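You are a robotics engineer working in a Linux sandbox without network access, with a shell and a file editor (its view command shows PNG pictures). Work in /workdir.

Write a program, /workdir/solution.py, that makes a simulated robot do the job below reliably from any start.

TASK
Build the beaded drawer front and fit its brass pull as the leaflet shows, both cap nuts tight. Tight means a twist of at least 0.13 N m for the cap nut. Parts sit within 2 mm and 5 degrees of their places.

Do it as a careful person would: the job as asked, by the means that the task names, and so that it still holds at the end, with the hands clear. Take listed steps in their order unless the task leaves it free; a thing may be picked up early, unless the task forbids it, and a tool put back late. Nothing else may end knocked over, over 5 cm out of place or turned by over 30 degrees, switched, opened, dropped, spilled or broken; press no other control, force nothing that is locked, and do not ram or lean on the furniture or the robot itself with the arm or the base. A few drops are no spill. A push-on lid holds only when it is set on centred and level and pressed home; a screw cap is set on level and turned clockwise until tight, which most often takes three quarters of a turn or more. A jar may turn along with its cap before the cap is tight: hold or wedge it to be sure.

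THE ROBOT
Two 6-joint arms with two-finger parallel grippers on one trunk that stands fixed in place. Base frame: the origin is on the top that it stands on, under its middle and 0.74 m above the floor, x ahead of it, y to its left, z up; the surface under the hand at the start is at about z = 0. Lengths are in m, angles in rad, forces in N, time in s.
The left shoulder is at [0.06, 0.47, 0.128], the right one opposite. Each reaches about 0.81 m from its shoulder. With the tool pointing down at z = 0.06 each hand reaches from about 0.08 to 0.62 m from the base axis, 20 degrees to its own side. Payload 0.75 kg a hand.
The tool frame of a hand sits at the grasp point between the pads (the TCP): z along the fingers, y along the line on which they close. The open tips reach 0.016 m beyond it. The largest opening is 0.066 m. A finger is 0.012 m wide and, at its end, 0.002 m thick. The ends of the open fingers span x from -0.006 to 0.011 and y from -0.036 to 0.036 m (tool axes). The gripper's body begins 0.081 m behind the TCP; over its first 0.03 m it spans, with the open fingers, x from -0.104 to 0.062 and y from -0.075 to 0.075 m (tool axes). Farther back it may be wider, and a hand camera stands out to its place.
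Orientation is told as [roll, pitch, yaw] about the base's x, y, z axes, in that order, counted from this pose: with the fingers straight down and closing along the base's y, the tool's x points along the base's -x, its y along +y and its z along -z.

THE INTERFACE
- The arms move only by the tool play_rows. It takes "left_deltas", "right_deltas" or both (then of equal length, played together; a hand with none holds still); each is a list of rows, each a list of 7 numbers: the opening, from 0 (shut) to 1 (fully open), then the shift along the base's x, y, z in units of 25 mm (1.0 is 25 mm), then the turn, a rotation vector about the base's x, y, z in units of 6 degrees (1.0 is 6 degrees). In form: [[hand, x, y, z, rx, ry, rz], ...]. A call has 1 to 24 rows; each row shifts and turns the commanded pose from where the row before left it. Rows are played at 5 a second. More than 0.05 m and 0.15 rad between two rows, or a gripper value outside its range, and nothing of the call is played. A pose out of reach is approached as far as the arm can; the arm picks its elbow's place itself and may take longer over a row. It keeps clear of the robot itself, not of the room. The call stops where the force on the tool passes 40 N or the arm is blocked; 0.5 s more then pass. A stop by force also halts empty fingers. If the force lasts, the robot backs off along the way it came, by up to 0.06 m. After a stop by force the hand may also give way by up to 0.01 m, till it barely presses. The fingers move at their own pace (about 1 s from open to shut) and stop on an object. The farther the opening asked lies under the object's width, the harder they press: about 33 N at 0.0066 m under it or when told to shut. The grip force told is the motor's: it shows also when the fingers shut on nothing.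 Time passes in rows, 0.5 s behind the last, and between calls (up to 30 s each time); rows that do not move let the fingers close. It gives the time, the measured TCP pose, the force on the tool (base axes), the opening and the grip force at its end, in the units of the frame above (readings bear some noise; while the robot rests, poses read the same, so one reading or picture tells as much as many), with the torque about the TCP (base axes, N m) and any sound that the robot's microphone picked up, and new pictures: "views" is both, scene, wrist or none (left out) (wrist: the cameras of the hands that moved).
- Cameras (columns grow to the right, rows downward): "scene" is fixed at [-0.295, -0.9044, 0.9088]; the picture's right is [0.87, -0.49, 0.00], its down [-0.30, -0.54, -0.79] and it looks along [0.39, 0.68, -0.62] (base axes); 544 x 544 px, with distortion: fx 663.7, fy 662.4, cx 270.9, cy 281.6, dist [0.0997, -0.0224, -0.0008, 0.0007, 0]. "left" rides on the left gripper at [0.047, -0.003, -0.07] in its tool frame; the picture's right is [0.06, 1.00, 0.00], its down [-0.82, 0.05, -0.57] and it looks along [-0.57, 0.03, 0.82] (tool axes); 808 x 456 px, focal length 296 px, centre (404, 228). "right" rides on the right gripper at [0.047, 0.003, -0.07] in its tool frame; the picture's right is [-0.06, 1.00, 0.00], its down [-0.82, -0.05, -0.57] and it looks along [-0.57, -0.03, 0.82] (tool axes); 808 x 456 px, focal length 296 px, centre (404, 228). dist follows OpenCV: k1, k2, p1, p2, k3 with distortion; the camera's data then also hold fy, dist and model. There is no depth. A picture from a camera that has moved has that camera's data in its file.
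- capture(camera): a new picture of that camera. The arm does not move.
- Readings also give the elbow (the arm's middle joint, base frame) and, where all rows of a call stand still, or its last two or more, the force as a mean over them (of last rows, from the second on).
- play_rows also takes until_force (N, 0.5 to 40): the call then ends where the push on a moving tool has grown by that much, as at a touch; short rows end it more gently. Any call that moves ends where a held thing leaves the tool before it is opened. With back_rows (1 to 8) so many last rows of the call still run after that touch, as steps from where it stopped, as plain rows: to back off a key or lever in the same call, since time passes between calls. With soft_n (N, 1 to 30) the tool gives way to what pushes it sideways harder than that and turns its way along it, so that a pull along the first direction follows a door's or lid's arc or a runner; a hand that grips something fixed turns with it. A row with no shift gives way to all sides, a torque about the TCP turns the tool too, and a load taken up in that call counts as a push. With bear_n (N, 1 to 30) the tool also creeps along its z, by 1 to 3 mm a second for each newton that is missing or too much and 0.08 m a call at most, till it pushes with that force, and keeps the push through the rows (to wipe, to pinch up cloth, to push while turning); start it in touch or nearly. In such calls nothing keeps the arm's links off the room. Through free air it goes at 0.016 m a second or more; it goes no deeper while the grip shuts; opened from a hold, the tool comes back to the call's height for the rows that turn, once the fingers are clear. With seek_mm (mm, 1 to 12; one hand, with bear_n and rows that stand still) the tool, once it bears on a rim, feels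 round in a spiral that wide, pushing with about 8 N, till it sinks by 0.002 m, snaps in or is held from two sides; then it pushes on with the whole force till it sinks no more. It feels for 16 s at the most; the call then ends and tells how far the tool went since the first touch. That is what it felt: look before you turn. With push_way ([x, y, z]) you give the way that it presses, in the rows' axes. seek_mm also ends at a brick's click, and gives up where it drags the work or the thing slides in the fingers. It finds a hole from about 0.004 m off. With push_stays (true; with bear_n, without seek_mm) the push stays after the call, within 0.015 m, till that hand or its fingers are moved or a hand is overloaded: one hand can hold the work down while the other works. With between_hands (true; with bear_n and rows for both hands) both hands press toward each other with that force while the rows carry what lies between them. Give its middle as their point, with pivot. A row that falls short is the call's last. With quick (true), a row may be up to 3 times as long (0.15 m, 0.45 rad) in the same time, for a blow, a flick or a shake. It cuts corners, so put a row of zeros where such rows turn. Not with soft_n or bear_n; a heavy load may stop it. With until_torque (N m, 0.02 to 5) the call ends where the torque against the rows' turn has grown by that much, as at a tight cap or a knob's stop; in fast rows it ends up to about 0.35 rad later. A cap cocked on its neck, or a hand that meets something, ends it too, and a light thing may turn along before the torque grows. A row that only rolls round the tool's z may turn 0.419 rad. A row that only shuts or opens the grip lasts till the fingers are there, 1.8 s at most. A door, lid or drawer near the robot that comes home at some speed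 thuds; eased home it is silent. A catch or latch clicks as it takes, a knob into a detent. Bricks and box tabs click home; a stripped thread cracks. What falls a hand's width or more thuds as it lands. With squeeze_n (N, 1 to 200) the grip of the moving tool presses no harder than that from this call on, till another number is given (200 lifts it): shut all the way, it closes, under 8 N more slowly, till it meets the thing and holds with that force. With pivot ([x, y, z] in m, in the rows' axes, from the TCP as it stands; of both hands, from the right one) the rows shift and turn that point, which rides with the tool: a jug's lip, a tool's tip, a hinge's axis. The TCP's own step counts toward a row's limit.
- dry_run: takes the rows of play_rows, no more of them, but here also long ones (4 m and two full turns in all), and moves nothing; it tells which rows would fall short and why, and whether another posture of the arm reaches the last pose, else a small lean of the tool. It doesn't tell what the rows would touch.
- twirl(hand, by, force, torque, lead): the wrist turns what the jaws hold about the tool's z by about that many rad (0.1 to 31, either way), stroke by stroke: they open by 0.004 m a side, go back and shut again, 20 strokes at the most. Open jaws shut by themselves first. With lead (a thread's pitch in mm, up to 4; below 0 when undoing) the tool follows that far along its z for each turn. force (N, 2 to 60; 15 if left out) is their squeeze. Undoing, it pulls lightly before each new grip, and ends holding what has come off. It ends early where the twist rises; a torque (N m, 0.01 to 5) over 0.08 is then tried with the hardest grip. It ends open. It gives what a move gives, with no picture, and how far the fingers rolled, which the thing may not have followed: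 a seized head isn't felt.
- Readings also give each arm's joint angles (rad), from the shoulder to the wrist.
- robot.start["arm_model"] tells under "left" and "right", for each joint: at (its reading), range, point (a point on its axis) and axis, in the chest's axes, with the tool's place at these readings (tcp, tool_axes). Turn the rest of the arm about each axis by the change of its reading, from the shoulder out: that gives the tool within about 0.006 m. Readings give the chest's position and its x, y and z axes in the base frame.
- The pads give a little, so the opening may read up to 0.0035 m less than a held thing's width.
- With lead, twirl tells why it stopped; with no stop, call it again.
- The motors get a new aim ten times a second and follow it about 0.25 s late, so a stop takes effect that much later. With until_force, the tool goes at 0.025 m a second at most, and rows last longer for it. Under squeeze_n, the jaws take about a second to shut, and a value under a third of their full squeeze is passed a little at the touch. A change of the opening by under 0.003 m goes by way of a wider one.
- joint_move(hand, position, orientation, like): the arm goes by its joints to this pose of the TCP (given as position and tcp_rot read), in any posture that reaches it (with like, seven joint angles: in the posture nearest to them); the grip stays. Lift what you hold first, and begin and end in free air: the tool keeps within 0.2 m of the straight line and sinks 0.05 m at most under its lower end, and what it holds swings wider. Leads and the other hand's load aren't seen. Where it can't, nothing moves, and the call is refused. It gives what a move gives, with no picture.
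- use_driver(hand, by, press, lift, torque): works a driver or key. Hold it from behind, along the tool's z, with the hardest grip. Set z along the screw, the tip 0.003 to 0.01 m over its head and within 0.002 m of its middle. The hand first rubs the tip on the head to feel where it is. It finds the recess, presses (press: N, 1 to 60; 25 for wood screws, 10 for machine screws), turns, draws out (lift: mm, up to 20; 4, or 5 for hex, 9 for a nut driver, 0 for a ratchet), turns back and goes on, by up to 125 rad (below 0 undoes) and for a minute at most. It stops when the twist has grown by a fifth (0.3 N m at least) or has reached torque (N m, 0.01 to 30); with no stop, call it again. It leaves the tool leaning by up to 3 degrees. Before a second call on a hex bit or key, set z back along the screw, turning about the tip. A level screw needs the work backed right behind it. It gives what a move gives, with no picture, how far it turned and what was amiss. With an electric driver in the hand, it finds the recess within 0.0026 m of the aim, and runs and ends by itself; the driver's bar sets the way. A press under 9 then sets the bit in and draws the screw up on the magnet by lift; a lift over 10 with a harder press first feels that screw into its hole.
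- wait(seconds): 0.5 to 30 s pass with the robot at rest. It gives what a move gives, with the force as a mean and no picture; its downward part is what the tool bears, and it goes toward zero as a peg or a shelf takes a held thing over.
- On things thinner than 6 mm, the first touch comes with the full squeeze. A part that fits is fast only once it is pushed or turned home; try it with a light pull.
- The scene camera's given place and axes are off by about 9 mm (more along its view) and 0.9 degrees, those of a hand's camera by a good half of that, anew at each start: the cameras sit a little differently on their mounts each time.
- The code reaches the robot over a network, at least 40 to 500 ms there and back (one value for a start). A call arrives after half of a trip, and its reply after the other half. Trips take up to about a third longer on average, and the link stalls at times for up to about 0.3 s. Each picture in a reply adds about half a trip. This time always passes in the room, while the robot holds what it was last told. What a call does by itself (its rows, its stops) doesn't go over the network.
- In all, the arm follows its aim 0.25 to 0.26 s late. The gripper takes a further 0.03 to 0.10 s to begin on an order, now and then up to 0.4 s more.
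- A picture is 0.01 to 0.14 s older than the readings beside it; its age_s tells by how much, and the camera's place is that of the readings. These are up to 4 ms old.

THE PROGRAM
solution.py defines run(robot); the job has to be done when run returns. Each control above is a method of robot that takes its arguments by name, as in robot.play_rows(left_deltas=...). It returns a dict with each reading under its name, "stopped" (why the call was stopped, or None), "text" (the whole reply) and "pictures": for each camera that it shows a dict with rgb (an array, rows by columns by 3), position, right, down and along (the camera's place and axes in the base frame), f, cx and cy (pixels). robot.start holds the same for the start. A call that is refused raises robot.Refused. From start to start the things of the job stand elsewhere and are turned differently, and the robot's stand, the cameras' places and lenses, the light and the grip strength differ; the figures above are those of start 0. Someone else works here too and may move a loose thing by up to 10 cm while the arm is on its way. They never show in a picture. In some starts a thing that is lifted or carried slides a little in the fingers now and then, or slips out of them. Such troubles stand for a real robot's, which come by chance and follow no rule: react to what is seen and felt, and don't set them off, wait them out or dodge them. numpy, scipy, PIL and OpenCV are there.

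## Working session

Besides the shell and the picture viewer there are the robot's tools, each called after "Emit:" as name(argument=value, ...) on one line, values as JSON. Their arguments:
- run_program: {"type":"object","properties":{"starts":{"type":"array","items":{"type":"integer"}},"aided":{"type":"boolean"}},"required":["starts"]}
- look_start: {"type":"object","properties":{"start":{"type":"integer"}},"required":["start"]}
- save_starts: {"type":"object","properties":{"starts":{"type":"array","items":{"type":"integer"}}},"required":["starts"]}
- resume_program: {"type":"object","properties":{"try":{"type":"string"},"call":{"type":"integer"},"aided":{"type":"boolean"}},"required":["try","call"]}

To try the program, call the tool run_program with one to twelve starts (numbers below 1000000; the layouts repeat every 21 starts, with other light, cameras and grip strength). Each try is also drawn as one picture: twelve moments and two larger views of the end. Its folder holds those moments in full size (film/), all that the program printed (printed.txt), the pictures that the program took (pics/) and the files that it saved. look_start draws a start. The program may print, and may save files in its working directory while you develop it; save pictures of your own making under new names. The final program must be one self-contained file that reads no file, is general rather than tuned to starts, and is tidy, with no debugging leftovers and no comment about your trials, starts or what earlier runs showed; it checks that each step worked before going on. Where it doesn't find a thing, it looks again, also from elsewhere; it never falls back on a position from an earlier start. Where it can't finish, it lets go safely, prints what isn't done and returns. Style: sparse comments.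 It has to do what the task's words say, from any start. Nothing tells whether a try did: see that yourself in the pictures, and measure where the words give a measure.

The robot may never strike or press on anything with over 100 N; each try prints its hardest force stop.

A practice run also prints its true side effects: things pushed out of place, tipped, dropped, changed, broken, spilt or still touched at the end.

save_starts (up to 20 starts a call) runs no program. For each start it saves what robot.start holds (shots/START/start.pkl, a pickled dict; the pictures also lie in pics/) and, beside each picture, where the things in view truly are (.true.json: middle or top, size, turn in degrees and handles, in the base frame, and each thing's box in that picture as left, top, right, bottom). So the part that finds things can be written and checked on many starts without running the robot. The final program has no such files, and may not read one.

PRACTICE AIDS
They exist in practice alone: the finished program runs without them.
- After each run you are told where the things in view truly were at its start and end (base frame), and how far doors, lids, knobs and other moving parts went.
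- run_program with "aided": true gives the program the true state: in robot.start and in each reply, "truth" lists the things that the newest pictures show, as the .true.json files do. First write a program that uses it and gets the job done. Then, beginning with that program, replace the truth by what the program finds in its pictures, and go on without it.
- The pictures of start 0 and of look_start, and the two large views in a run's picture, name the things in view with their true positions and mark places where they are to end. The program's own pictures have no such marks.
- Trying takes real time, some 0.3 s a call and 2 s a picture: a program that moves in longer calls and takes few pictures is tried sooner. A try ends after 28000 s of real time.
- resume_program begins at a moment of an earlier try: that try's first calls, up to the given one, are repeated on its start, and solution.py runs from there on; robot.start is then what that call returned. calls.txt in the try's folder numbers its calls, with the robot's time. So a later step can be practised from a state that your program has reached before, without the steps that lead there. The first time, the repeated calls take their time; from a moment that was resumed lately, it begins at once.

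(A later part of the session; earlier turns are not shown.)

```bash
cd /workdir; cat src/a_geom.py src/b_belief.py
```

```text
"""Builds the beaded drawer front and fits its brass pull.

A Kalman filter holds the arms' calibration and the pose of every part; it is fed by fitting
the parts' outlines to the hand cameras' pictures. Each part is looked at, carried, lined up
in view of its place, set down and checked.
"""
import itertools

import cv2
import numpy as np
from scipy.spatial import ConvexHull
from scipy.spatial.transform import Rotation

MM = 1e-3
DOWN = np.diag([-1.0, 1.0, -1.0, 1.0])
norm = np.linalg.norm


# ---------------------------------------------------------------- geometry

def pose(R=None, p=(0, 0, 0)):
    T = np.eye(4)
    if R is not None:
        T[:3, :3] = R
    T[:3, 3] = p
    return T


def shift(x=0.0, y=0.0, z=0.0):
    return pose(None, (x, y, z))


def turn(axis, angle):
    i, j = (axis + 1) % 3, (axis + 2) % 3
    T = np.zeros((*np.shape(angle), 4, 4))
    T[..., axis, axis] = T[..., 3, 3] = 1
    T[..., i, i] = T[..., j, j] = np.cos(angle)
    T[..., j, i] = np.sin(angle)
    T[..., i, j] = -T[..., j, i]
    return T


def flat(x, y, z, yaw):
    return shift(x, y, z) @ turn(2, yaw)


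def yaw_of(T):
    return np.arctan2(T[1, 0], T[0, 0])


def inv(T):
    return pose(T[:3, :3].T, -T[:3, :3].T @ T[:3, 3])


def apply(T, points):
    if T.ndim > 2:
        return points @ np.swapaxes(T[..., :3, :3], -1, -2) + T[..., None, :3, 3]
    return np.asarray(points) @ T[:3, :3].T + T[:3, 3]


def expand(v):
    return pose(cv2.Rodrigues(np.array(v[3:], float))[0], v[:3])


def rotvec(R):
    return Rotation.from_matrix(R[:3, :3]).as_rotvec()


def offset(T):
    return np.r_[T[:3, 3], rotvec(T)]


def adjoint(T):
    R = T[:3, :3]
    return np.block([[R, np.cross(T[:3, 3], R.T).T], [np.zeros((3, 3)), R]])


def spread(*sigma):
    """Covariance of a pose from its standard deviations in mm and mrad."""
    return np.diag(np.square(np.array(sigma, float) * MM))


def wrap(angle, period=2 * np.pi):
    return (angle + period / 2) % period - period / 2


# ---------------------------------------------------------------- shapes

GROUND, WOOD, DOWEL, BRASS, STEEL, DARK, FINGER, KNUCKLE = range(8)
YELLOWNESS = np.array([0.25, 0.0, 0.45, 0.7, -0.5, -0.5, -0.4, -0.4])


class Solid:
    """A convex body of one material."""

    def __init__(self, points, stuff):
        self.points, self.stuff = np.array(points, float), stuff
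        hull = ConvexHull(self.points)
        _, first, face = np.unique(hull.equations.round(5) + 0.0, axis=0,
                                   return_index=True, return_inverse=True)
        face = face.ravel()
        self.planes = hull.equations[first]
        self.edges = np.array([(*np.delete(hull.simplices[i], k), face[i], face[j])
                               for i, near in enumerate(hull.neighbors)
                               for k, j in enumerate(near) if face[i] < face[j]])
        normals = self.planes[self.edges[:, 2:], :3]
        self.sharp = (normals[:, 0] * normals[:, 1]).sum(1) < 0.3
        self.centre = self.points.mean(0)
        self.radius = norm(self.points - self.centre, axis=1).max()

    def hit(self, eye, rays):
        depth = np.full(len(rays), np.inf)
        to = self.centre - eye
        near = (rays @ to) ** 2 >= (to @ to - self.radius ** 2) * (rays * rays).sum(1)
        if near.any():
            slope = rays[near] @ self.planes[:, :3].T + 1e-12
            t = -(self.planes[:, :3] @ eye + self.planes[:, 3]) / slope
            enter = np.where(slope < 0, t, -np.inf).max(1)
            leave = np.where(slope > 0, t, np.inf).min(1)
            depth[near] = np.where((enter < leave) & (enter > 0), enter, np.inf)
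        return depth

    def distance(self, points):
        return (points @ self.planes[:, :3].T + self.planes[:, 3]).max(1)


def block(length, width, low, high, stuff):
    corners = itertools.product((-length / 2, length / 2), (-width / 2, width / 2), (low, high))
    return Solid(np.array(list(corners)) * MM, stuff)


def lathe(profile, stuff, x=0, y=0, sides=16):
    angles = np.arange(sides) * 2 * np.pi / sides
    return Solid([np.array([x + r * np.cos(a), y + r * np.sin(a), z]) * MM
                  for r, z in profile for a in angles], stuff)


def moulding(length):
    arc = [(4.4 * np.cos(a), 17.6 + 4.4 * np.sin(a)) for a in np.radians([0, 25, 50, 75])]
    half = [(3.0, 0), (4.4, 1.5), *arc, (0, 22)]
    return Solid([np.array([end * length / 2, side * y, z]) * MM
                  for end in (-1, 1) for side in (-1, 1) for y, z in half], BRASS)


class Shape:
    """Solids, and rings round the mouths of holes; the origin is the bottom's middle.

    turns: in how many ways it looks the same from above; depth: how far under its top it is gripped.
    """

    def __init__(self, kind, solids, rings=(), turns=2, depth=0.0):
        self.kind, self.solids, self.rings, self.depth = kind, list(solids), list(rings), depth * MM
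        self.turns = turn(2, np.arange(turns) * 2 * np.pi / turns)
        points = np.vstack([s.points for s in self.solids])
        self.size = np.ptp(points, axis=0)
        self.corners = np.array(list(itertools.product(*zip(points.min(0), points.max(0)))))
        self.upright = None

    def moved(self, T):
        return [Solid(apply(T, s.points), s.stuff) for s in self.solids], [apply(T, r) for r in self.rings]

    def joined(self, other, T):
        return Shape(self.kind, self.solids + other.moved(T)[0])

    def rolled(self, axis, degrees):
        """The pose in which it rests on the origin when it is turned over by so much."""
        T = turn(axis, np.radians(degrees)) @ shift(z=-self.size[2] / 2)
        return shift(z=-min(apply(T, s.points)[:, 2].min() for s in self.solids)) @ T

    def toppled(self, axis, degrees, turns, depth):
        shape = Shape(self.kind, *self.moved(self.rolled(axis, degrees)), turns, depth)
        shape.upright, shape.axis = self.rolled(axis, degrees), axis
        return shape


def holes(places, heights, radius):
    angles = np.arange(17) * np.pi / 8
    circle = 1.02 * radius * np.c_[np.cos(angles), np.sin(angles), 0 * angles]
    return [(circle + (x, 0, z)) * MM for x in places for z in heights]


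def finger_shape(width):
    wedge = [(x, y, 16) for x in (-2.5, 7.7) for y in (0.1, 0.9)]
    wedge += [(x, y, -55) for x in (-28.4, 21.6) for y in (7.5, 33.4)]
    knuckle = [(25.5 + 8 * np.cos(a), y, -56 + 8 * np.sin(a))
               for a in np.arange(10) * np.pi / 5 for y in (7.5, 26)]
    return Shape('fingers', (Solid((np.array(points) * MM + (0, width / 2, 0)) * (1, side, 1), stuff)
                             for points, stuff in ((wedge, FINGER), (knuckle, KNUCKLE)) for side in (-1, 1)))


DOWELS = [(a * x, b * y) for x, y in ((70, 70), (130, 50)) for a in (-1, 1) for b in (-1, 1)]
FRONT, FOOT, BAR, NUT = 'drawer front', 'foot', 'pull bar', 'cap nut'
SHAPES = {shape.kind: shape for shape in (
    Shape(FRONT, [block(300, 180, 0, 12, WOOD), block(200, 80, 12, 26, DARK)]
          + [lathe([(3, 26), (3, 62)], STEEL, x) for x in (-48, 48)]
          + [lathe([(4, 12), (4, 23), (2.5, 26)], DOWEL, x, y, 12) for x, y in DOWELS]),
    Shape('short frame piece', [block(180, 40, 0, 14, DARK)], holes((-50, 50), [14], 4.5), 2, 9.5),
    Shape('long frame piece', [block(218, 40, 0, 14, DARK)], holes((-70, 70), [14], 4.5), 2, 9.5),
    Shape('long bead', [moulding(218)], (), 2, 9.5),
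    Shape('short bead', [moulding(79)], (), 2, 9.5),
    Shape(FOOT, [block(16, 16, 0, 20, BRASS)], holes([0], (0, 20), 3.7), 4, 12),
    Shape(BAR, [block(124, 16, 0, 8, BRASS)], holes((-48, 48), (0, 8), 3.8), 2, 6.5),
    Shape(NUT, [lathe([(10.5, 0), (10.5, 12.7), (5, 14.3)], BRASS, sides=24)], holes([0], [0], 3.4), 12, 9.5))}
TOPPLED = [SHAPES['long bead'].toppled(0, 90, 1, 8), SHAPES['short bead'].toppled(0, 90, 1, 8),
           SHAPES[FOOT].toppled(1, 90, 2, 10), SHAPES[BAR].toppled(0, 90, 2, 8),
           SHAPES[NUT].toppled(1, 90, 1, 13), SHAPES[NUT].toppled(1, 180, 12, 8)]

# ---------------------------------------------------------------- what is known

class Belief:
    """Joint covariance of the errors of all arms and things."""

    def __init__(self):
        self.P = np.zeros((240, 240))
        self.free = list(range(len(self.P) // 6))
        self.nodes = []

    def enrol(self, node, covariance):
        blocks = [self.free.pop(0) for _ in range(len(covariance) // 6)]
        node.index = np.concatenate([6 * b + np.arange(6) for b in blocks])
        self.nodes.append(node)
        self.loosen(node.index, covariance)

    def forget(self, node):
        self.P[node.index] = self.P[:, node.index] = 0
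        self.free += list(node.index[::6] // 6)
        self.nodes.remove(node)

    def loosen(self, index, covariance):
        self.P[np.ix_(index, index)] += covariance

    def rewrite(self, index, rows):
        self.P[index] = rows @ self.P
        self.P[:, index] = self.P @ rows.T

    def relative(self, node, base=None):
        """Pose of a node seen from another, and how its error, in its own axes, follows the state."""
        T, A = node.frame()
        B, C = base.frame() if base else (np.eye(4), 0)
        return inv(B) @ T, adjoint(inv(T)) @ (A - C)

    def update(self, H, noise, information, evidence):
        """Takes in a measurement of H @ error + noise, given in information form."""
        S = H @ self.P @ H.T + noise
        gain = self.P @ H.T @ np.linalg.inv(S)
        after = np.linalg.inv(np.linalg.inv(S) + information)
        self.P -= gain @ (S - after) @ gain.T
        self.P = (self.P + self.P.T) / 2
        change = gain @ after @ evidence
        for node in self.nodes:
            node.correct(change[node.index])

    def observe(self, H, miss, sigma):
        information = np.diag(1 / np.square(sigma))
        self.update(H, 1e-10 * np.eye(len(H)), information, information @ miss)


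class Thing:
    """A rigid thing that lies in the room or rides on a parent."""

    def __init__(self, belief, shape, local, covariance, parent=None):
        self.belief, self.shape, self.local, self.parent = belief, shape, local, parent
        self.kind = shape and shape.kind
        belief.enrol(self, covariance)

    @property
    def pose(self):
        return self.parent.pose @ self.local if self.parent else self.local

    def frame(self):
        B, A = self.parent.frame() if self.parent else (np.eye(4), np.zeros((6, len(self.belief.P))))
        T = B @ self.local
        A[:, self.index] += adjoint(T)
        return T, A

    def correct(self, change):
        self.local = self.local @ expand(change)

    def loosen(self, *sigma):
        self.belief.loosen(self.index, spread(*sigma))

    def relabel(self, symmetry):
        self.belief.rewrite(self.index, adjoint(inv(symmetry)) @ np.eye(len(self.belief.P))[self.index])
        self.local = self.local @ symmetry

    def attach(self, parent):
        self.local, H = self.belief.relative(self, parent)
        self.belief.rewrite(self.index, H)
        self.parent = parent


class Linkage:
    """An arm's kinematics, with the offsets and the sag that its readings leave out."""

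    AXES = (2, 1, 1, 2, 1, 2)
    LOW = np.array([-3.0, -1.55, 0.27, -1.5, 0.35, -2.98])
    HIGH = np.array([3.0, 1.38, 2.8, 1.5, 2.15, 2.98])
    WOBBLE = spread(0.8, 0.8, 0.8, 2.5, 2.5, 3)

    def __init__(self, belief, side, start):
        self.belief, self.side = belief, side
        model = start['arm_model'][side]
        joints = np.array([p for p, a in zip(model['point'], model['axis']) if norm(a) > 0.5])
        self.shoulder = joints[1] + start['chest position']
        self.links = norm(np.diff([joints[1], joints[2], joints[4], model['tcp']], axis=0), axis=1)
        self.error = np.zeros(18)
        covariance = np.diag(np.r_[[0.025] * 6, 0, 0.02, 0.02, 0, 0.02, 0, [0] * 6] ** 2)
        covariance[12:, 12:] = self.WOBBLE
        belief.enrol(self, covariance)
        self.q = self.solve(self.reading(start))
        self.width = start[side + '_grip_width']
        mount = inv(self.reading(start)) @ camera_pose(start['pictures'][side])
        self.camera = Thing(belief, None, mount, spread(6, 6, 6, 10, 10, 10), self)

    def reading(self, reply):
        R = Rotation.from_euler('xyz', reply[self.side + '_tcp_rot']).as_matrix()
        return pose(R, reply[self.side + '_position']) @ DOWN

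    def take(self, reply):
        q = self.solve(self.reading(reply))
        keep = np.exp(-norm(q - self.q) / 1.5)
        wobble = self.index[12:]
        self.belief.rewrite(wobble, keep * np.eye(len(self.belief.P))[wobble])
        self.belief.loosen(wobble, (1 - keep ** 2) * self.WOBBLE)
        self.error[12:] *= keep
        self.q, self.width = q, reply[self.side + '_grip_width']

    def chain(self, q):
        """Tool pose at these joint angles, and each joint's twist about the origin."""
        T, points, axes = shift(*self.shoulder), [], []
        for axis, angle, link in zip(self.AXES, q, (0, *self.links[:2], 0, 0, self.links[2])):
            points.append(T[:3, 3])
            axes.append(T[:3, axis])
            T = T @ turn(axis, angle) @ shift(z=link)
        return T, np.hstack([np.cross(points, axes), axes]).T

    def solve(self, T):
        """Joint angles for a tool pose, or for a stack of them."""
        upper, fore, hand = self.links
        x, y, z = np.moveaxis(T[..., :3, 3] - hand * T[..., :3, 2] - self.shoulder, -1, 0)
        bend = (x * x + y * y + z * z - upper ** 2 - fore ** 2) / (2 * upper * fore)
        elbow = np.arccos(np.clip(bend, -1, 1))
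        lift = np.arctan2(np.hypot(x, y), z) - np.arctan2(fore * np.sin(elbow), upper + fore * np.cos(elbow))
        waist = np.arctan2(y, x)
        W = np.swapaxes(turn(2, waist) @ turn(1, lift + elbow), -1, -2) @ T
        return np.stack([waist, lift, elbow, np.arctan2(W[..., 1, 2], W[..., 0, 2]),
                         np.arccos(np.clip(W[..., 2, 2], -1, 1)), np.arctan2(W[..., 2, 1], -W[..., 2, 0])], -1)

    def levers(self, q):
        T, twists = self.chain(q)
        return twists[2] + twists[3] * T[1, 3] - twists[4] * T[0, 3]

    def slack(self, q):
        return self.error[:6] + self.error[6:12] * self.levers(q)

    def true_pose(self, q):
        return self.chain(q + self.slack(q))[0] @ expand(self.error[12:])

    def joints_for(self, T):
        q = self.solve(T @ inv(expand(self.error[12:])))
        return q - self.slack(q)

    def leeway(self, T):
        """How far the joint nearest to its limit is from it."""
        q = self.solve(T) - self.slack(self.q)
        return np.minimum(q - self.LOW, self.HIGH - q).min(-1)

    @property
    def pose(self):
        return self.true_pose(self.q)

    def frame(self):
        T, twists = self.chain(self.q + self.slack(self.q))
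        T = T @ expand(self.error[12:])
        A = np.zeros((6, len(self.belief.P)))
        A[:, self.index] = np.hstack([twists, twists * self.levers(self.q), adjoint(T)])
        return T, A

    def correct(self, change):
        self.error += change


def camera_pose(picture):
    u, _, v = np.linalg.svd(np.array([picture['right'], picture['down'], picture['along']]).T)
    return pose(u @ v, picture['position'])
```

```bash
cd /workdir; cat src/c_view.py
```

```text
# ---------------------------------------------------------------- fitting outlines to a picture

LINEAR = ((np.arange(256) / 255) ** 2.2).astype(np.float32)
NOISE = np.random.default_rng(0).standard_normal((600, 6))
NOISE[0] = 0


def expected_contrast(inside, outside):
    """Weights for the steps in yellowness and in lightness across an edge: with their signs, then without."""
    if STEEL in (inside, outside) and {inside, outside} <= {STEEL, DARK}:
        return 0, 0, 2.5, 2.0
    if inside == BRASS and outside < BRASS:
        return -1.0, 0, 2.3, 1.0
    step = YELLOWNESS[outside] - YELLOWNESS[inside]
    yellow, light = 3.3 * np.sign(step) * (abs(step) > 0.2), 0.8 * ((inside >= DARK) - (outside >= DARK))
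    return yellow, light, 0, 0 if light else 0.7 if yellow else 2.5


CONTRAST = np.array([[expected_contrast(i, o) for o in range(8)] for i in range(8)])


class Fit:
    """seen: edge points in view; support: the share of them that the picture bears out."""

    def __init__(self, step, information=None, evidence=None, seen=0.0, support=0.0, strength=0.0):
        self.step, self.information, self.evidence = step, information, evidence
        self.seen, self.support, self.strength = seen, support, strength
        self.good = seen >= 15 and support > 0.55


class View:
    """One picture of a hand camera. Poses here are in the camera's frame."""

    def __init__(self, picture):
        self.f = picture['f']
        self.centre = np.array([picture['cx'], picture['cy']]) - 0.5
        self.linear = LINEAR[picture['rgb']]
        logs = np.log(cv2.GaussianBlur(self.linear, (0, 0), 0.7) + 0.006)
        self.light = logs[..., 1].copy()
        self.red, self.yellow = logs[..., 0] - self.light, self.light - logs[..., 2]
        self.features = np.dstack([self.yellow, self.light])
        self.hide([])

    def hide(self, polygons):
        self.hidden = np.ones(self.light.shape, np.uint8)
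        self.hidden[1:-1, 1:-1] = 0
        for polygon in polygons:
            cv2.fillConvexPoly(self.hidden, cv2.convexHull(np.int32(np.round(polygon))), 1)
        self.buried = cv2.erode(self.hidden, np.ones((25, 25), np.uint8))
        self.hidden = cv2.dilate(self.hidden, np.ones((3, 3), np.uint8))

    def hide_fingers(self, shape, T):
        rows, columns = self.light.shape
        parts = [self.project(apply(T, s.points)) for s in shape.solids]
        skirts = []
        for wedge, knuckle in zip(parts[:2], parts[2:]):
            border = 0 if knuckle[:, 0].mean() < self.centre[0] else columns
            skirts.append(np.vstack([knuckle, wedge[4:], [(border, 0.78 * rows), (border, rows)]]))
        self.hide(parts + skirts)

    def project(self, points):
        return points[..., :2] / np.maximum(points[..., 2:], 0.005) * self.f + self.centre

    def rays(self, pixels):
        return np.c_[(pixels - self.centre) / self.f, np.ones(len(pixels))]

    def sample(self, image, pixels, outside=0):
        return cv2.remap(image, np.float32(pixels), None, cv2.INTER_LINEAR,
                         borderMode=cv2.BORDER_CONSTANT, borderValue=outside)

    def cast(self, scene, pixels):
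        rays = self.rays(pixels)
        depth, stuff = np.full(len(rays), np.inf), np.full(len(rays), GROUND)
        for shape, T in scene:
            eye, local = inv(T)[:3, 3], rays @ T[:3, :3]
            for solid in shape.solids:
                t = solid.hit(eye, local)
                stuff[t < depth] = solid.stuff
                depth = np.minimum(depth, t)
        return depth, stuff

    def segments(self, shape, T):
        """Silhouettes, creases and rims: their ends, a point on the inner side, material and line number."""
        eye, found = inv(T)[:3, 3], []
        for k, solid in enumerate(shape.solids):
            facing = (solid.planes[:, :3] @ eye + solid.planes[:, 3] > 0)[solid.edges[:, 2:]].sum(1)
            pick = np.flatnonzero((facing == 1) | (facing == 2) & solid.sharp & (solid.stuff < FINGER))
            ends = solid.points[solid.edges[pick, :2]]
            found.append((ends[:, 0], ends[:, 1], np.tile(solid.centre, (len(pick), 1)),
                          np.full(len(pick), solid.stuff), facing[pick] == 1))
        for ring in shape.rings:
            found.append((ring[:-1], ring[1:], np.tile(ring[1:].mean(0), (16, 1)),
                          np.full(16, shape.solids[0].stuff), np.zeros(16, bool)))
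        return [np.concatenate(column) for column in zip(*found)]

    def edge_points(self, shape, T, scene):
        """Points on the visible edges, with the contrast that each should show."""
        a, b, inner, stuff, outer = self.segments(shape, T)
        A, B = apply(T, a), apply(T, b)
        length = norm(A - B, axis=1) * self.f / np.maximum(0.09, (A[:, 2] + B[:, 2]) / 2)
        along = np.cumsum(length)
        marks = np.arange(0.5, along[-1], 2.0)
        line = np.searchsorted(along, marks)
        points = b[line] + (a - b)[line] * ((along[line] - marks) / length[line])[:, None]
        P = apply(T, points)
        pixels = self.project(P)
        shown = (P[:, 2] > 0.03) & np.all(abs(pixels - self.centre) < self.centre + 20, axis=1)
        if shown.any():
            shown[shown] = self.sample(self.buried, pixels[None, shown])[0] == 0
        long = (norm(a - b, axis=1) > 0.04)[line]
        keep = np.concatenate([group[::1 + len(group) // 220]
                               for group in (np.flatnonzero(shown & long), np.flatnonzero(shown & ~long))])
        points, P, pixels, line = points[keep], P[keep], pixels[keep], line[keep]
        normal = np.cross(A, B)
        normal = (normal * -np.sign((normal * apply(T, inner)).sum(1, keepdims=True)))[line, :2]
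        normal /= norm(normal, axis=1, keepdims=True) + 1e-12
        offsets = np.concatenate([pixels, pixels + 2.5 * normal, pixels - 2.5 * normal])
        depth, seen = (v.reshape(3, -1) for v in self.cast([(shape, T), *scene], offsets))
        inside, outside = stuff[line], seen[1]
        contrast = CONTRAST[inside, outside]
        strong = outer[line] & (contrast[:, :2] != 0).any(1)
        ok = (depth[0] > P[:, 2] - 1.2 * MM) & (seen[2] == inside)
        ok &= (inside != KNUCKLE) & (outside < FINGER) & (strong | (inside != FINGER))
        return points[ok], normal[ok], contrast[ok], line[ok], strong[ok]

    def motion(self, points, normal, T):
        P = apply(T, points)
        g = self.f / P[:, 2:] * np.c_[normal, -(normal * P[:, :2]).sum(1) / P[:, 2]] @ T[:3, :3]
        return self.project(P), np.c_[g, np.cross(points, g)]

    def profiles(self, pixels, normal, contrast, reach):
        """Edge strength at each half pixel from -reach to reach along the normals."""
        t = np.arange(-2 * reach - 3, 2 * reach + 4) / 2
        grid = pixels[:, None] + normal[:, None] * t[:, None]
        values, hidden = self.sample(self.features, grid), self.sample(self.hidden, grid, 1) > 0
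        step = values[:, 6:] - values[:, :-6]
        strength = (step * contrast[:, None, :2] + abs(step) * contrast[:, None, 2:]).sum(2)
        hidden = hidden[:, 6:] | hidden[:, :-6]
        return np.where(hidden, 0, strength), hidden

    def locate(self, pixels, normal, at):
        """Refines edge positions on the linear colours, where blur is even on both sides."""
        t = np.arange(-4, 5) / 2
        for _ in range(2):
            colour = self.sample(self.linear, pixels[:, None] + normal[:, None] * (at[:, None] + t)[..., None])
            low, high = colour[:, 0], colour[:, -1]
            weight = (high - low) / (high + low + 0.01) ** 2
            rise = ((colour - low[:, None]) * weight[:, None]).sum(2)
            share = np.clip(rise / (rise[:, -1:] + 1e-9), 0, 1)
            at = at + np.clip(2.25 - share.sum(1) / 2, -1, 1)
        return at

    def looks(self, pixels, normal):
        """How sharp each edge is, unlike grain or shade, and how much yellower its inner side is."""
        across = self.sample(self.features, pixels[:, None] + normal[:, None] * np.arange(-8, 6)[:, None])
        bend = abs(across[:, 6:] - 2 * across[:, 4:-2] + across[:, 2:-4]) @ (1, 4)
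        inner = across[:, :8] - across[:, 10:13].mean(1, keepdims=True)
        gain = (inner[..., 0] + 0.3 * np.maximum(inner[..., 1], 0)).max(1)
        return np.tanh(bend[:, 1:].max(1)), np.tanh(5 * np.maximum(gain, 0))

    def roundness(self, shape, T):
        """How much more the shading of a toppled bead varies near its top than near its base."""
        across = np.array([-8.6, -7.8, -7, -4, -2, 2, 4, 7, 7.8, 8.6]) * MM
        grid = np.array([[(x, -y, shape.size[2]) for y in across] for x in np.linspace(-0.47, 0.47, 60) * shape.size[0]])
        pixels = self.project(apply(T, grid))
        light = self.sample(self.light, pixels)[~self.sample(self.hidden, pixels, 1).any(1)]
        base, top = light[:, :3] - light[:, 3:4], light[:, 7:] - light[:, 6:7]
        return np.tanh(4 * abs(top)).sum() - np.tanh(4 * abs(base)).sum()

    def search(self, edges, T, step, S, scale):
        """Best of many poses drawn from the prior, in ever smaller clouds."""
        points, normal, contrast, _, strong = edges
        pixels, J = self.motion(points, normal, T @ expand(step))
        root, stiffness = np.linalg.cholesky(S), np.linalg.inv(S)
        sway = np.sqrt(np.mean(np.square(J @ root).sum(1))) * scale
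        reach = int(np.clip(3.5 * sway + 2, 4, 60))
        strength, hidden = self.profiles(pixels, normal, contrast, reach)
        votes = np.float32(np.where(hidden, 0.2, np.tanh(strength)))
        weight = np.where(strong, 1, 0.5) * min(1, 80 / len(points))
        move = np.zeros(6)
        while True:
            span = 2 * int(sway / 2) + 1
            soft = cv2.blur(cv2.dilate(votes, np.ones((1, span), np.uint8)), (span, 1))
            tries = move + 1.2 * scale * NOISE @ root.T
            at = np.clip(np.rint(2 * (tries @ J.T + reach)).astype(int), 0, 4 * reach)
            total = step + tries
            score = soft[np.arange(len(points)), at] @ weight - 0.5 * (total @ stiffness * total).sum(1)
            move = tries[score.argmax()]
            sway, scale = sway / 2, scale / 2
            if sway < 0.6:
                return step + move

    def covers(self, shape, T):
        """How well a pose is shown: the share of it in view, over its distance."""
        P = apply(T, np.linspace(shape.corners, shape.corners[::-1], 7).reshape(-1, 3))
        shown = (self.sample(self.hidden, self.project(P)[None], 1)[0] == 0) & (P[:, 2] > 0.03)
        return shown.mean() / norm(T[:3, 3]) if norm(T[:3, 3]) < 0.6 else 0.0

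    def best_fit(self, shape, T, S, scene, tries, starts=()):
        starts = [*starts, *NOISE[:tries] @ np.linalg.cholesky(S).T]
        return max((self.fit(shape, T, S, scene, start) for start in starts),
                   key=lambda fit: fit.strength * min(fit.seen, 40))

    def fit(self, shape, T, S, scene, step):
        """Most likely correction of the pose T, whose error has the covariance S."""
        stiffness = np.linalg.inv(S)
        for scale in (1.0, 0.4, None):
            edges = self.edge_points(shape, T @ expand(step), scene)
            if len(edges[0]) < 10:
                return Fit(step)
            if scale:
                step = self.search(edges, T, step, S, scale)
        points, normal, contrast, line, strong = edges
        rows, rounded = np.arange(len(points)), 'bead' in shape.kind
        for tolerance in (2.0, 1.2, 0.8):
            pixels, J = self.motion(points, normal, T @ expand(step))
            strength, hidden = self.profiles(pixels, normal, contrast, 4)
            t = np.arange(-8, 9) / 2
            peak = (strength / (1 + (t / (2 * tolerance)) ** 2)).argmax(1)
            visible = ~hidden[:, 5:12].any(1)
            found = visible & (strength[rows, peak] > 0.35)
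            miss = self.locate(pixels, normal, t[peak])
            # the last unknown is how far blur and glare make the outline swell
            J = np.c_[J, strong]
            prior = np.zeros((7, 7))
            prior[:6, :6], prior[6, 6] = stiffness, 1 / (1.5 if rounded else 0.3) ** 2
            variance = (0.5 ** 2 + np.bincount(line, found)[line] * 0.25 ** 2) * np.where(strong, 1, 3)
            change = np.zeros(7)
            for _ in range(3):
                weight = found / variance / (1 + ((miss - J @ change) / tolerance) ** 2) ** 2
                information = J.T @ (J * weight[:, None])
                change = np.linalg.solve(information + prior, J.T @ (weight * miss) - prior @ np.r_[step, 0])
            step = step + change[:6]
        swell = information[6, 6] + prior[6, 6]
        information = information[:6, :6] - np.outer(information[:6, 6], information[6, :6]) / swell
        crisp, golden = self.looks(pixels + normal * (J @ change)[:, None], normal)
        agree = found & (abs(miss - J @ change) < 1.5) & ((crisp > 0.45) | ~strong)
        count = visible * np.where(strong, 1, 0.3)
        share = count / max(count.sum(), 1)
        merit = agree * np.tanh(strength[rows, peak])
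        if shape.solids[0].stuff == BRASS:
            snug = 0.6 + 0.4 * agree if rounded else 0.3 + 0.7 * found * np.exp(-((miss - J @ change) / 1.0) ** 2)
            merit = np.where(strong, crisp * golden * snug, merit)
        return Fit(step, information, (information + stiffness) @ step, count.sum(), share @ agree, share @ merit)
```

```bash
cd /workdir; cat src/d_world.py
```

```text
# ---------------------------------------------------------------- finding and following things

NEEDED = {'short frame piece': 2, 'long frame piece': 2, 'long bead': 2, 'short bead': 2,
          FOOT: 2, BAR: 1, NUT: 2}
RIVALS = {FOOT: NUT, NUT: FOOT}
JITTER = spread(0.1, 0.1, 0.1, 0.5, 0.5, 0.5)
TRUNK = 0.04
CELL, CORNER, CELLS = 1.5 * MM, np.array([-0.12, -0.66]), (620, 880)


def opened(mask, radius):
    """The part of a map's mask that discs of this radius cover."""
    core = cv2.distanceTransform(np.uint8(mask), cv2.DIST_L2, 3) * CELL > radius
    return cv2.distanceTransform(np.uint8(~core), cv2.DIST_L2, 3) * CELL < radius + 2 * CELL


def footprint(points):
    return cv2.convexHull(np.int32(np.round((points[:, :2] - CORNER) / CELL)))


def disc(centre, radius):
    middle = np.int32((centre - CORNER) / CELL).tolist()
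    return cv2.circle(np.zeros(CELLS[::-1], np.uint8), middle, int(radius / CELL), 1, -1)


class Plan:
    """A picture laid onto a map of the table."""

    def __init__(self, view):
        C = inv(view.pose) @ shift(*CORNER, 0.012)
        K = np.array([[view.f, 0, view.centre[0]], [0, view.f, view.centre[1]], [0, 0, 1]])
        H = K @ np.c_[C[:3, :2] * CELL, C[:3, 3]]
        rows, columns = np.indices(view.light.shape)
        rays = view.rays(np.c_[columns.ravel(), rows.ravel()]) @ view.pose[2, :3]
        usable = (view.hidden == 0) & (rays.reshape(rows.shape) < -0.55)
        layers = np.dstack([view.yellow, view.light, view.red, np.float32(usable)])
        layers = cv2.warpPerspective(layers, H, CELLS, flags=cv2.INTER_LINEAR | cv2.WARP_INVERSE_MAP)
        ahead = H[2, 0] * np.arange(CELLS[0]) + H[2, 1] * np.arange(CELLS[1])[:, None] + H[2, 2] > 0.03
        self.shown = (layers[..., 3] > 0.99) & ahead
        bright = np.percentile(view.light[usable][::7], 70)
        warm = usable & (view.light > bright - 0.7)
        warm &= view.yellow > np.percentile(view.yellow[warm][::7], 85) - 0.6
        self.yellow = layers[..., 0] - np.percentile(view.yellow[warm][::7], 70)
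        self.light = layers[..., 1] - bright
        red = layers[..., 2] - np.median(view.red[warm][::7])
        self.wood = self.shown & (self.yellow > -0.58) & (self.light > -1.5) & (red > -0.4)
        self.glare = self.shown & (layers[..., 1] > -0.05)
        self.eye, self.ground = view.pose[:3, 3], self.wood | self.glare

    def onto(self, points, height):
        """Where the lines of sight through these points meet a level."""
        return self.eye + (points - self.eye) * (self.eye[2] - height) / (self.eye[2] - points[..., 2:])

    def admit(self, front):
        """Lets things lie on the drawer front, whose own brass is not theirs."""
        ground, own = np.uint8(self.ground), np.zeros(CELLS[::-1], np.uint8)
        for solid in front.shape.solids:
            hull = footprint(self.onto(apply(front.pose, solid.points), 0.012))
            cv2.fillConvexPoly(own if solid.stuff == BRASS else ground, hull, 1)
        self.ground = ground > 0
        self.yellow[cv2.dilate(own, np.ones((3, 3))) > 0] = -1

    def masks(self, stuff):
        if stuff == BRASS:
            return [self.yellow > level for level in np.arange(-0.45, 0.75, 0.1)]
        dark = [self.light < -d for d in (0.9, 1.4, 1.9)] + [self.yellow < -d for d in (0.5, 0.65)]
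        return dark + [mask & ~opened(mask & self.shown, 0.031) for mask in dark[1::2]]

    def patches(self, stuff):
        """Boxes round the patches of this material that lie among wood: x, y, length, width, yaw."""
        for mask in self.masks(stuff):
            for contour in cv2.findContours(np.uint8(mask & self.shown), cv2.RETR_LIST, cv2.CHAIN_APPROX_SIMPLE)[0]:
                area = -cv2.contourArea(contour, True)
                if area * CELL ** 2 < (9 * MM) ** 2:
                    continue
                middle, (a, b), angle = cv2.minAreaRect(contour)
                corners = cv2.boxPoints((middle, (a + 6, b + 6), angle))
                around = np.linspace(corners, np.roll(corners, 1, axis=0), 8).reshape(-1, 2)
                i, j = np.clip(around, 0, np.array(CELLS) - 1).astype(int).T
                if area > 0.55 * a * b and self.ground[j, i].sum() > max(6, 0.6 * self.shown[j, i].sum()):
                    yield (*(CORNER + CELL * np.array(middle)), (max(a, b) + 1) * CELL, (min(a, b) + 1) * CELL,
                           np.radians(angle + 90 * (b > a)))

    def guesses(self, shapes, level):
        """Poses that the patches suggest, as (whole, shape, x, y, yaw); a cut patch may be either end."""
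        patches = {}
        for shape in shapes:
            stuff, (length, width, height) = shape.solids[0].stuff, shape.size
            if stuff not in patches:
                patches[stuff] = list(self.patches(stuff))
            small = length < 0.03
            length, width = max(length, width), min(length, width)
            yaws = [0] if shape.upright is None else np.arange(0, 2 * np.pi / len(shape.turns), np.pi / (1 + small))
            for x, y, a, b, yaw in patches[stuff]:
                middle = np.array([x, y, 0.012])
                middle = self.onto(middle, level(shape, *self.onto(middle, 0.03)[:2])[0] + height / 2)
                a, b = np.array([a, b]) * (self.eye[2] - middle[2]) / (self.eye[2] - 0.012)
                if 0.7 * width - 2 * MM < b < 1.15 * width + height and a < 1.08 * length + height:
                    whole = a > 0.88 * length - 3 * MM
                    ends = [0] if whole else [length - a, a - length] if a > max(0.45 * length, 0.045) else []
                    for end, more in itertools.product(ends, yaws):
                        yield whole, shape, *(middle[:2] + end / 2 * np.array([np.cos(yaw), np.sin(yaw)])), yaw + more

    def best_match(self, shape, region):
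        """Where the map is most like a shape's dark top with wood all round it: score, x, y and yaw."""
        matches, region = [], np.ascontiguousarray(region[::4, ::4])
        image = np.float32(self.wood) - (self.shown & ~self.wood & ~self.glare)
        image = cv2.resize(image, None, fx=0.25, fy=0.25, interpolation=cv2.INTER_AREA)
        for yaw in np.radians(np.arange(0, 180, 4)):
            dark = np.zeros((280, 280), np.uint8)
            for solid in shape.solids:
                if solid.stuff == DARK:
                    points = apply(flat(*CORNER + 140 * CELL, 0, yaw), solid.points)
                    cv2.fillConvexPoly(dark, footprint(points), 1)
            near = cv2.dilate(dark, np.ones((27, 27))) - dark
            pattern = np.float32(near / near.sum() - dark / dark.sum())
            pattern = 16 * cv2.resize(pattern, None, fx=0.25, fy=0.25, interpolation=cv2.INTER_AREA)
            _, score, _, at = cv2.minMaxLoc(cv2.filter2D(image, -1, pattern, borderType=cv2.BORDER_CONSTANT), region)
            matches.append((score, *(CORNER + 4 * CELL * np.array(at)), yaw))
        return max(matches)


def overlap(shape, T, other, U):
    """The share of the first shape's footprint that the second covers."""
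    boxes = [cv2.convexHull(np.float32(apply(P, s.corners)[:, :2] / MM)) for s, P in ((shape, T), (other, U))]
    return cv2.intersectConvexConvex(*boxes)[0] / cv2.contourArea(boxes[0])


_OFFERS = []


class World:
    def __init__(self):
        self.belief = Belief()
        self.things = []
        self.front, self.needed = None, dict(NEEDED)
        self.clear = np.zeros(CELLS[::-1], np.uint8)
        self.heights = np.zeros(CELLS[::-1])

    def add(self, shape, T, covariance):
        thing = Thing(self.belief, shape, T, covariance)
        self.things.append(thing)
        return thing

    def tie(self, thing, view):
        """A thing that was placed on the table by a view shares that view's error along the table."""
        view.arm.take(view.reply)
        shared = adjoint(inv(thing.pose)) @ view.arm.camera.frame()[1] * np.array([1, 1, 0, 0, 0, 1])[:, None]
        self.belief.rewrite(thing.index, np.eye(len(self.belief.P))[thing.index] + shared)
        view.arm.take(view.arm.reply)

    def remove(self, thing):
        self.things.remove(thing)
        self.belief.forget(thing)

    def merge(self, part, local):
        self.front.shape = self.front.shape.joined(part.shape, local)
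        self.needed[part.kind] -= 1
        self.remove(part)

    def open_view(self, arm):
        """The arm's newest picture, with the camera's mount calibrated on the fingers."""
        view, fingers = View(arm.reply['pictures'][arm.side]), finger_shape(arm.width)
        T, H = self.belief.relative(arm, arm.camera)
        S = H @ self.belief.P @ H.T + 4 * JITTER
        view.held = [(t.shape, T @ t.local) for t in self.things if t.parent is arm]
        fit = view.best_fit(fingers, T, S, view.held, 16 if S[0, 0] > (2 * MM) ** 2 else 1)
        if fit.support > 0.6 and fit.seen > 30:
            self.belief.update(H, 4 * JITTER, fit.information, fit.evidence)
        view.hide_fingers(fingers, inv(arm.camera.local))
        view.arm, view.reply, view.pose = arm, arm.reply, arm.camera.pose
        return view

    def scene(self, view, without=None):
        back = inv(view.pose)
        hands = [t.parent for t in self.things if isinstance(t.parent, Linkage) and t.parent is not view.arm]
        return ([(t.shape, back @ t.pose) for t in self.things if t is not without]
                + [(finger_shape(hand.width), back @ hand.pose) for hand in hands])

    def follow(self, view, thing, tries=1, starts=()):
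        """Fits a thing where it is expected, and learns from the fit if the picture bears it out."""
        T, H = self.belief.relative(thing, view.arm.camera)
        if not view.covers(thing.shape, T):
            return Fit(np.zeros(6))
        S = H @ self.belief.P @ H.T + JITTER
        fit = view.best_fit(thing.shape, T, S, self.scene(view, thing), tries, starts)
        if fit.good:
            self.belief.update(H, JITTER, fit.information, fit.evidence)
            view.pose = view.arm.camera.pose
        return fit

    def sighting(self, view):
        """The drawer front in a view whose camera may be far from where it is read: score and pose in the view."""
        shape, region = SHAPES[FRONT], np.ones(CELLS[::-1], np.uint8)
        if self.front:
            shape, region = self.front.shape, disc(self.front.pose[:2, 3], 0.16)
        likeness, x, y, yaw = Plan(view).best_match(shape, region)
        if likeness > (0.4 if self.front else 0.9):
            T = inv(view.pose) @ flat(x, y, 0, yaw)
            fit = view.best_fit(shape, T, spread(8, 8, 12, 40, 40, 40), view.held, 6)
            if fit.seen > 80 and fit.support > 0.7:
                return fit.seen * fit.strength ** 4, T @ expand(fit.step)
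        return 0, None

    def register(self, view, T):
        """Ties the drawer front to where a view shows it."""
        T = view.pose @ T
        if self.front is None:
            self.front = self.add(SHAPES[FRONT], flat(*T[:2, 3], 0, yaw_of(T)), spread(40, 40, 0.2, 1, 1, 800))
        change = inv(self.front.pose) @ T
        if change[0, 0] < 0:
            change = change @ turn(2, np.pi)
        return self.follow(view, self.front, 1, [offset(change)]).good

    def calibrate(self, views):
        """Ties one arm's views to the drawer front, beginning with the one that shows it best."""
        arm, sightings = views[0].arm, [self.sighting(view) for view in views]
        order = sorted(range(len(views)), key=lambda k: -sightings[k][0])
        found = sightings[order[0]][0] > 0
        for k in order if found else ():
            view, T = views[k], sightings[k][1]
            arm.take(view.reply)
            view.pose = arm.camera.pose
            if k == order[0]:
                found = self.register(view, T)
            else:
                self.follow(view, self.front, 3)
        for view in views:
            arm.take(view.reply)
            view.pose = arm.camera.pose
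        arm.take(arm.reply)
        return found

    def level(self, shape, x, y):
        """Likely height of a loose thing's bottom there, and the doubt about it in mm."""
        if np.all(abs(apply(inv(self.front.pose), (x, y, 0))[:2]) < self.front.shape.size[:2] / 2):
            return 0.027, 5
        return 0.011 if shape is SHAPES[BAR] else 0.004, 3

    def rate(self, views, shape, x, y, yaw, fallen):
        """Fits a guess in the views that show it best; gives its mean strength, its pose and their covariance."""
        z, doubt = self.level(shape, x, y)
        T, small = flat(x, y, z, yaw), shape.size[0] < 0.03
        tilt = np.minimum(250, 6 / shape.size[1::-1]) if fallen else (1, 1)
        P = spread(3 + 2 * fallen, 3 + 2 * fallen, doubt + 2 * fallen, *tilt, 400 if small else 30 + 40 * fallen)
        noise, fits = spread(2, 2, 2, 4, 4, 4), []
        cover = [view.covers(shape, inv(view.pose) @ T) for view in views]
        for k in np.argsort(cover)[::-1][:4]:
            if cover[k] < 0.4 * max(cover) or not cover[k]:
                break
            tries = 1 + fallen if any(f.good for f in fits) else 5 if fallen or shape.kind == FOOT else 2
            fit = views[k].best_fit(shape, inv(views[k].pose) @ T, P + noise, self.scene(views[k]), tries)
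            if fit.good:
                gain = P @ np.linalg.inv(P + noise)
                after = np.linalg.inv(np.linalg.inv(P + noise) + fit.information)
                T, P = T @ expand(gain @ fit.step), P - gain @ (P + noise - after) @ gain.T
            if fit.seen > 10:
                fits.append(fit)
                if not any(f.good for f in fits) and len(fits) > 1:
                    break
        if not any(f.good for f in fits):
            return 0.0, T, P
        strength = [f.strength * (0.5 + 0.5 * f.support if fallen else 1) for f in fits]
        return np.average(strength, weights=[f.seen for f in fits]), T, 2 * P + spread(3, 3, 2, 1, 1, 50)

    def loose(self, kind):
        return [thing for thing in self.things if thing.kind == kind]

    def missing(self):
        return [kind for kind, count in self.needed.items() if len(self.loose(kind)) < count]

    def occupied(self, shape, T, fallen):
        return any(overlap(shape, T, t.shape, t.pose) > (0.4 if fallen else 0) for t in self.things
                   if t.parent is None and not (fallen and t is self.front))

    def discover(self, views, fallen=None, hunches=()):
        """Adds the missing parts that these views show, and maps the bare wood.

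        Parts of the kind that has fallen may lie any way up and on other things; hunches are poses to try last.
        """
        shapes = [SHAPES[kind] for kind in self.missing()] + [shape for shape in TOPPLED if shape.kind == fallen]
        guesses = []
        for view in views:
            plan = Plan(view)
            if fallen:
                plan.admit(self.front)
            guesses += plan.guesses(shapes, self.level)
            self.clear |= opened(plan.wood, 0.012) & plan.wood
        guesses += [(None, shape, *T[:2, 3], yaw_of(T)) for T in hunches for shape in shapes if shape.kind == fallen]
        for tier in (True, False, None):
            offers = [(*self.rate(views, shape, x, y, yaw, shape.kind == fallen), shape)
                      for _, shape, x, y, yaw in distinct(g for g in guesses if g[0] == tier)
                      if shape.kind in self.missing() and np.hypot(x, abs(y) - 0.47) < 0.74 and x < 0.7
                      and not self.occupied(shape, flat(x, y, 0, yaw), shape.kind == fallen)]
            _OFFERS.extend(offers)
            for strength, T, P, shape in sorted(offers, key=lambda o: (0.45 - o[0]) * max(o[3].size[0], 0.025)):
                kind = shape.kind
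                enough = strength > (0.6 if 'bead' in kind else 0.52) - 0.05 * (kind == fallen)
                if enough and kind in self.missing() and not self.occupied(shape, T, kind == fallen):
                    thing = self.add(shape, T, P)
                    thing.strength = strength
                    self.tie(thing, max(views, key=lambda view: view.covers(shape, inv(view.pose) @ T)))
        for thing in self.things:
            hull = footprint(apply(thing.pose, thing.shape.corners))
            cv2.polylines(cv2.fillConvexPoly(self.clear, hull, 1), [hull], True, 1, 14)
        self.heights = np.minimum(0.27, 1.8 * CELL * cv2.distanceTransform(1 - self.clear, cv2.DIST_L2, 3))
        self.heights[disc(np.zeros(2), TRUNK) > 0] = 0.5


def distinct(guesses):
    kept = []
    for guess in guesses:
        _, shape, x, y, yaw = guess
        period = 2 * np.pi / len(shape.turns)
        if not any(g[1] is shape and np.hypot(g[2] - x, g[3] - y) < 7 * MM and abs(wrap(g[4] - yaw, period)) < 0.8
                   for g in kept):
            kept.append(guess)
    return kept
```

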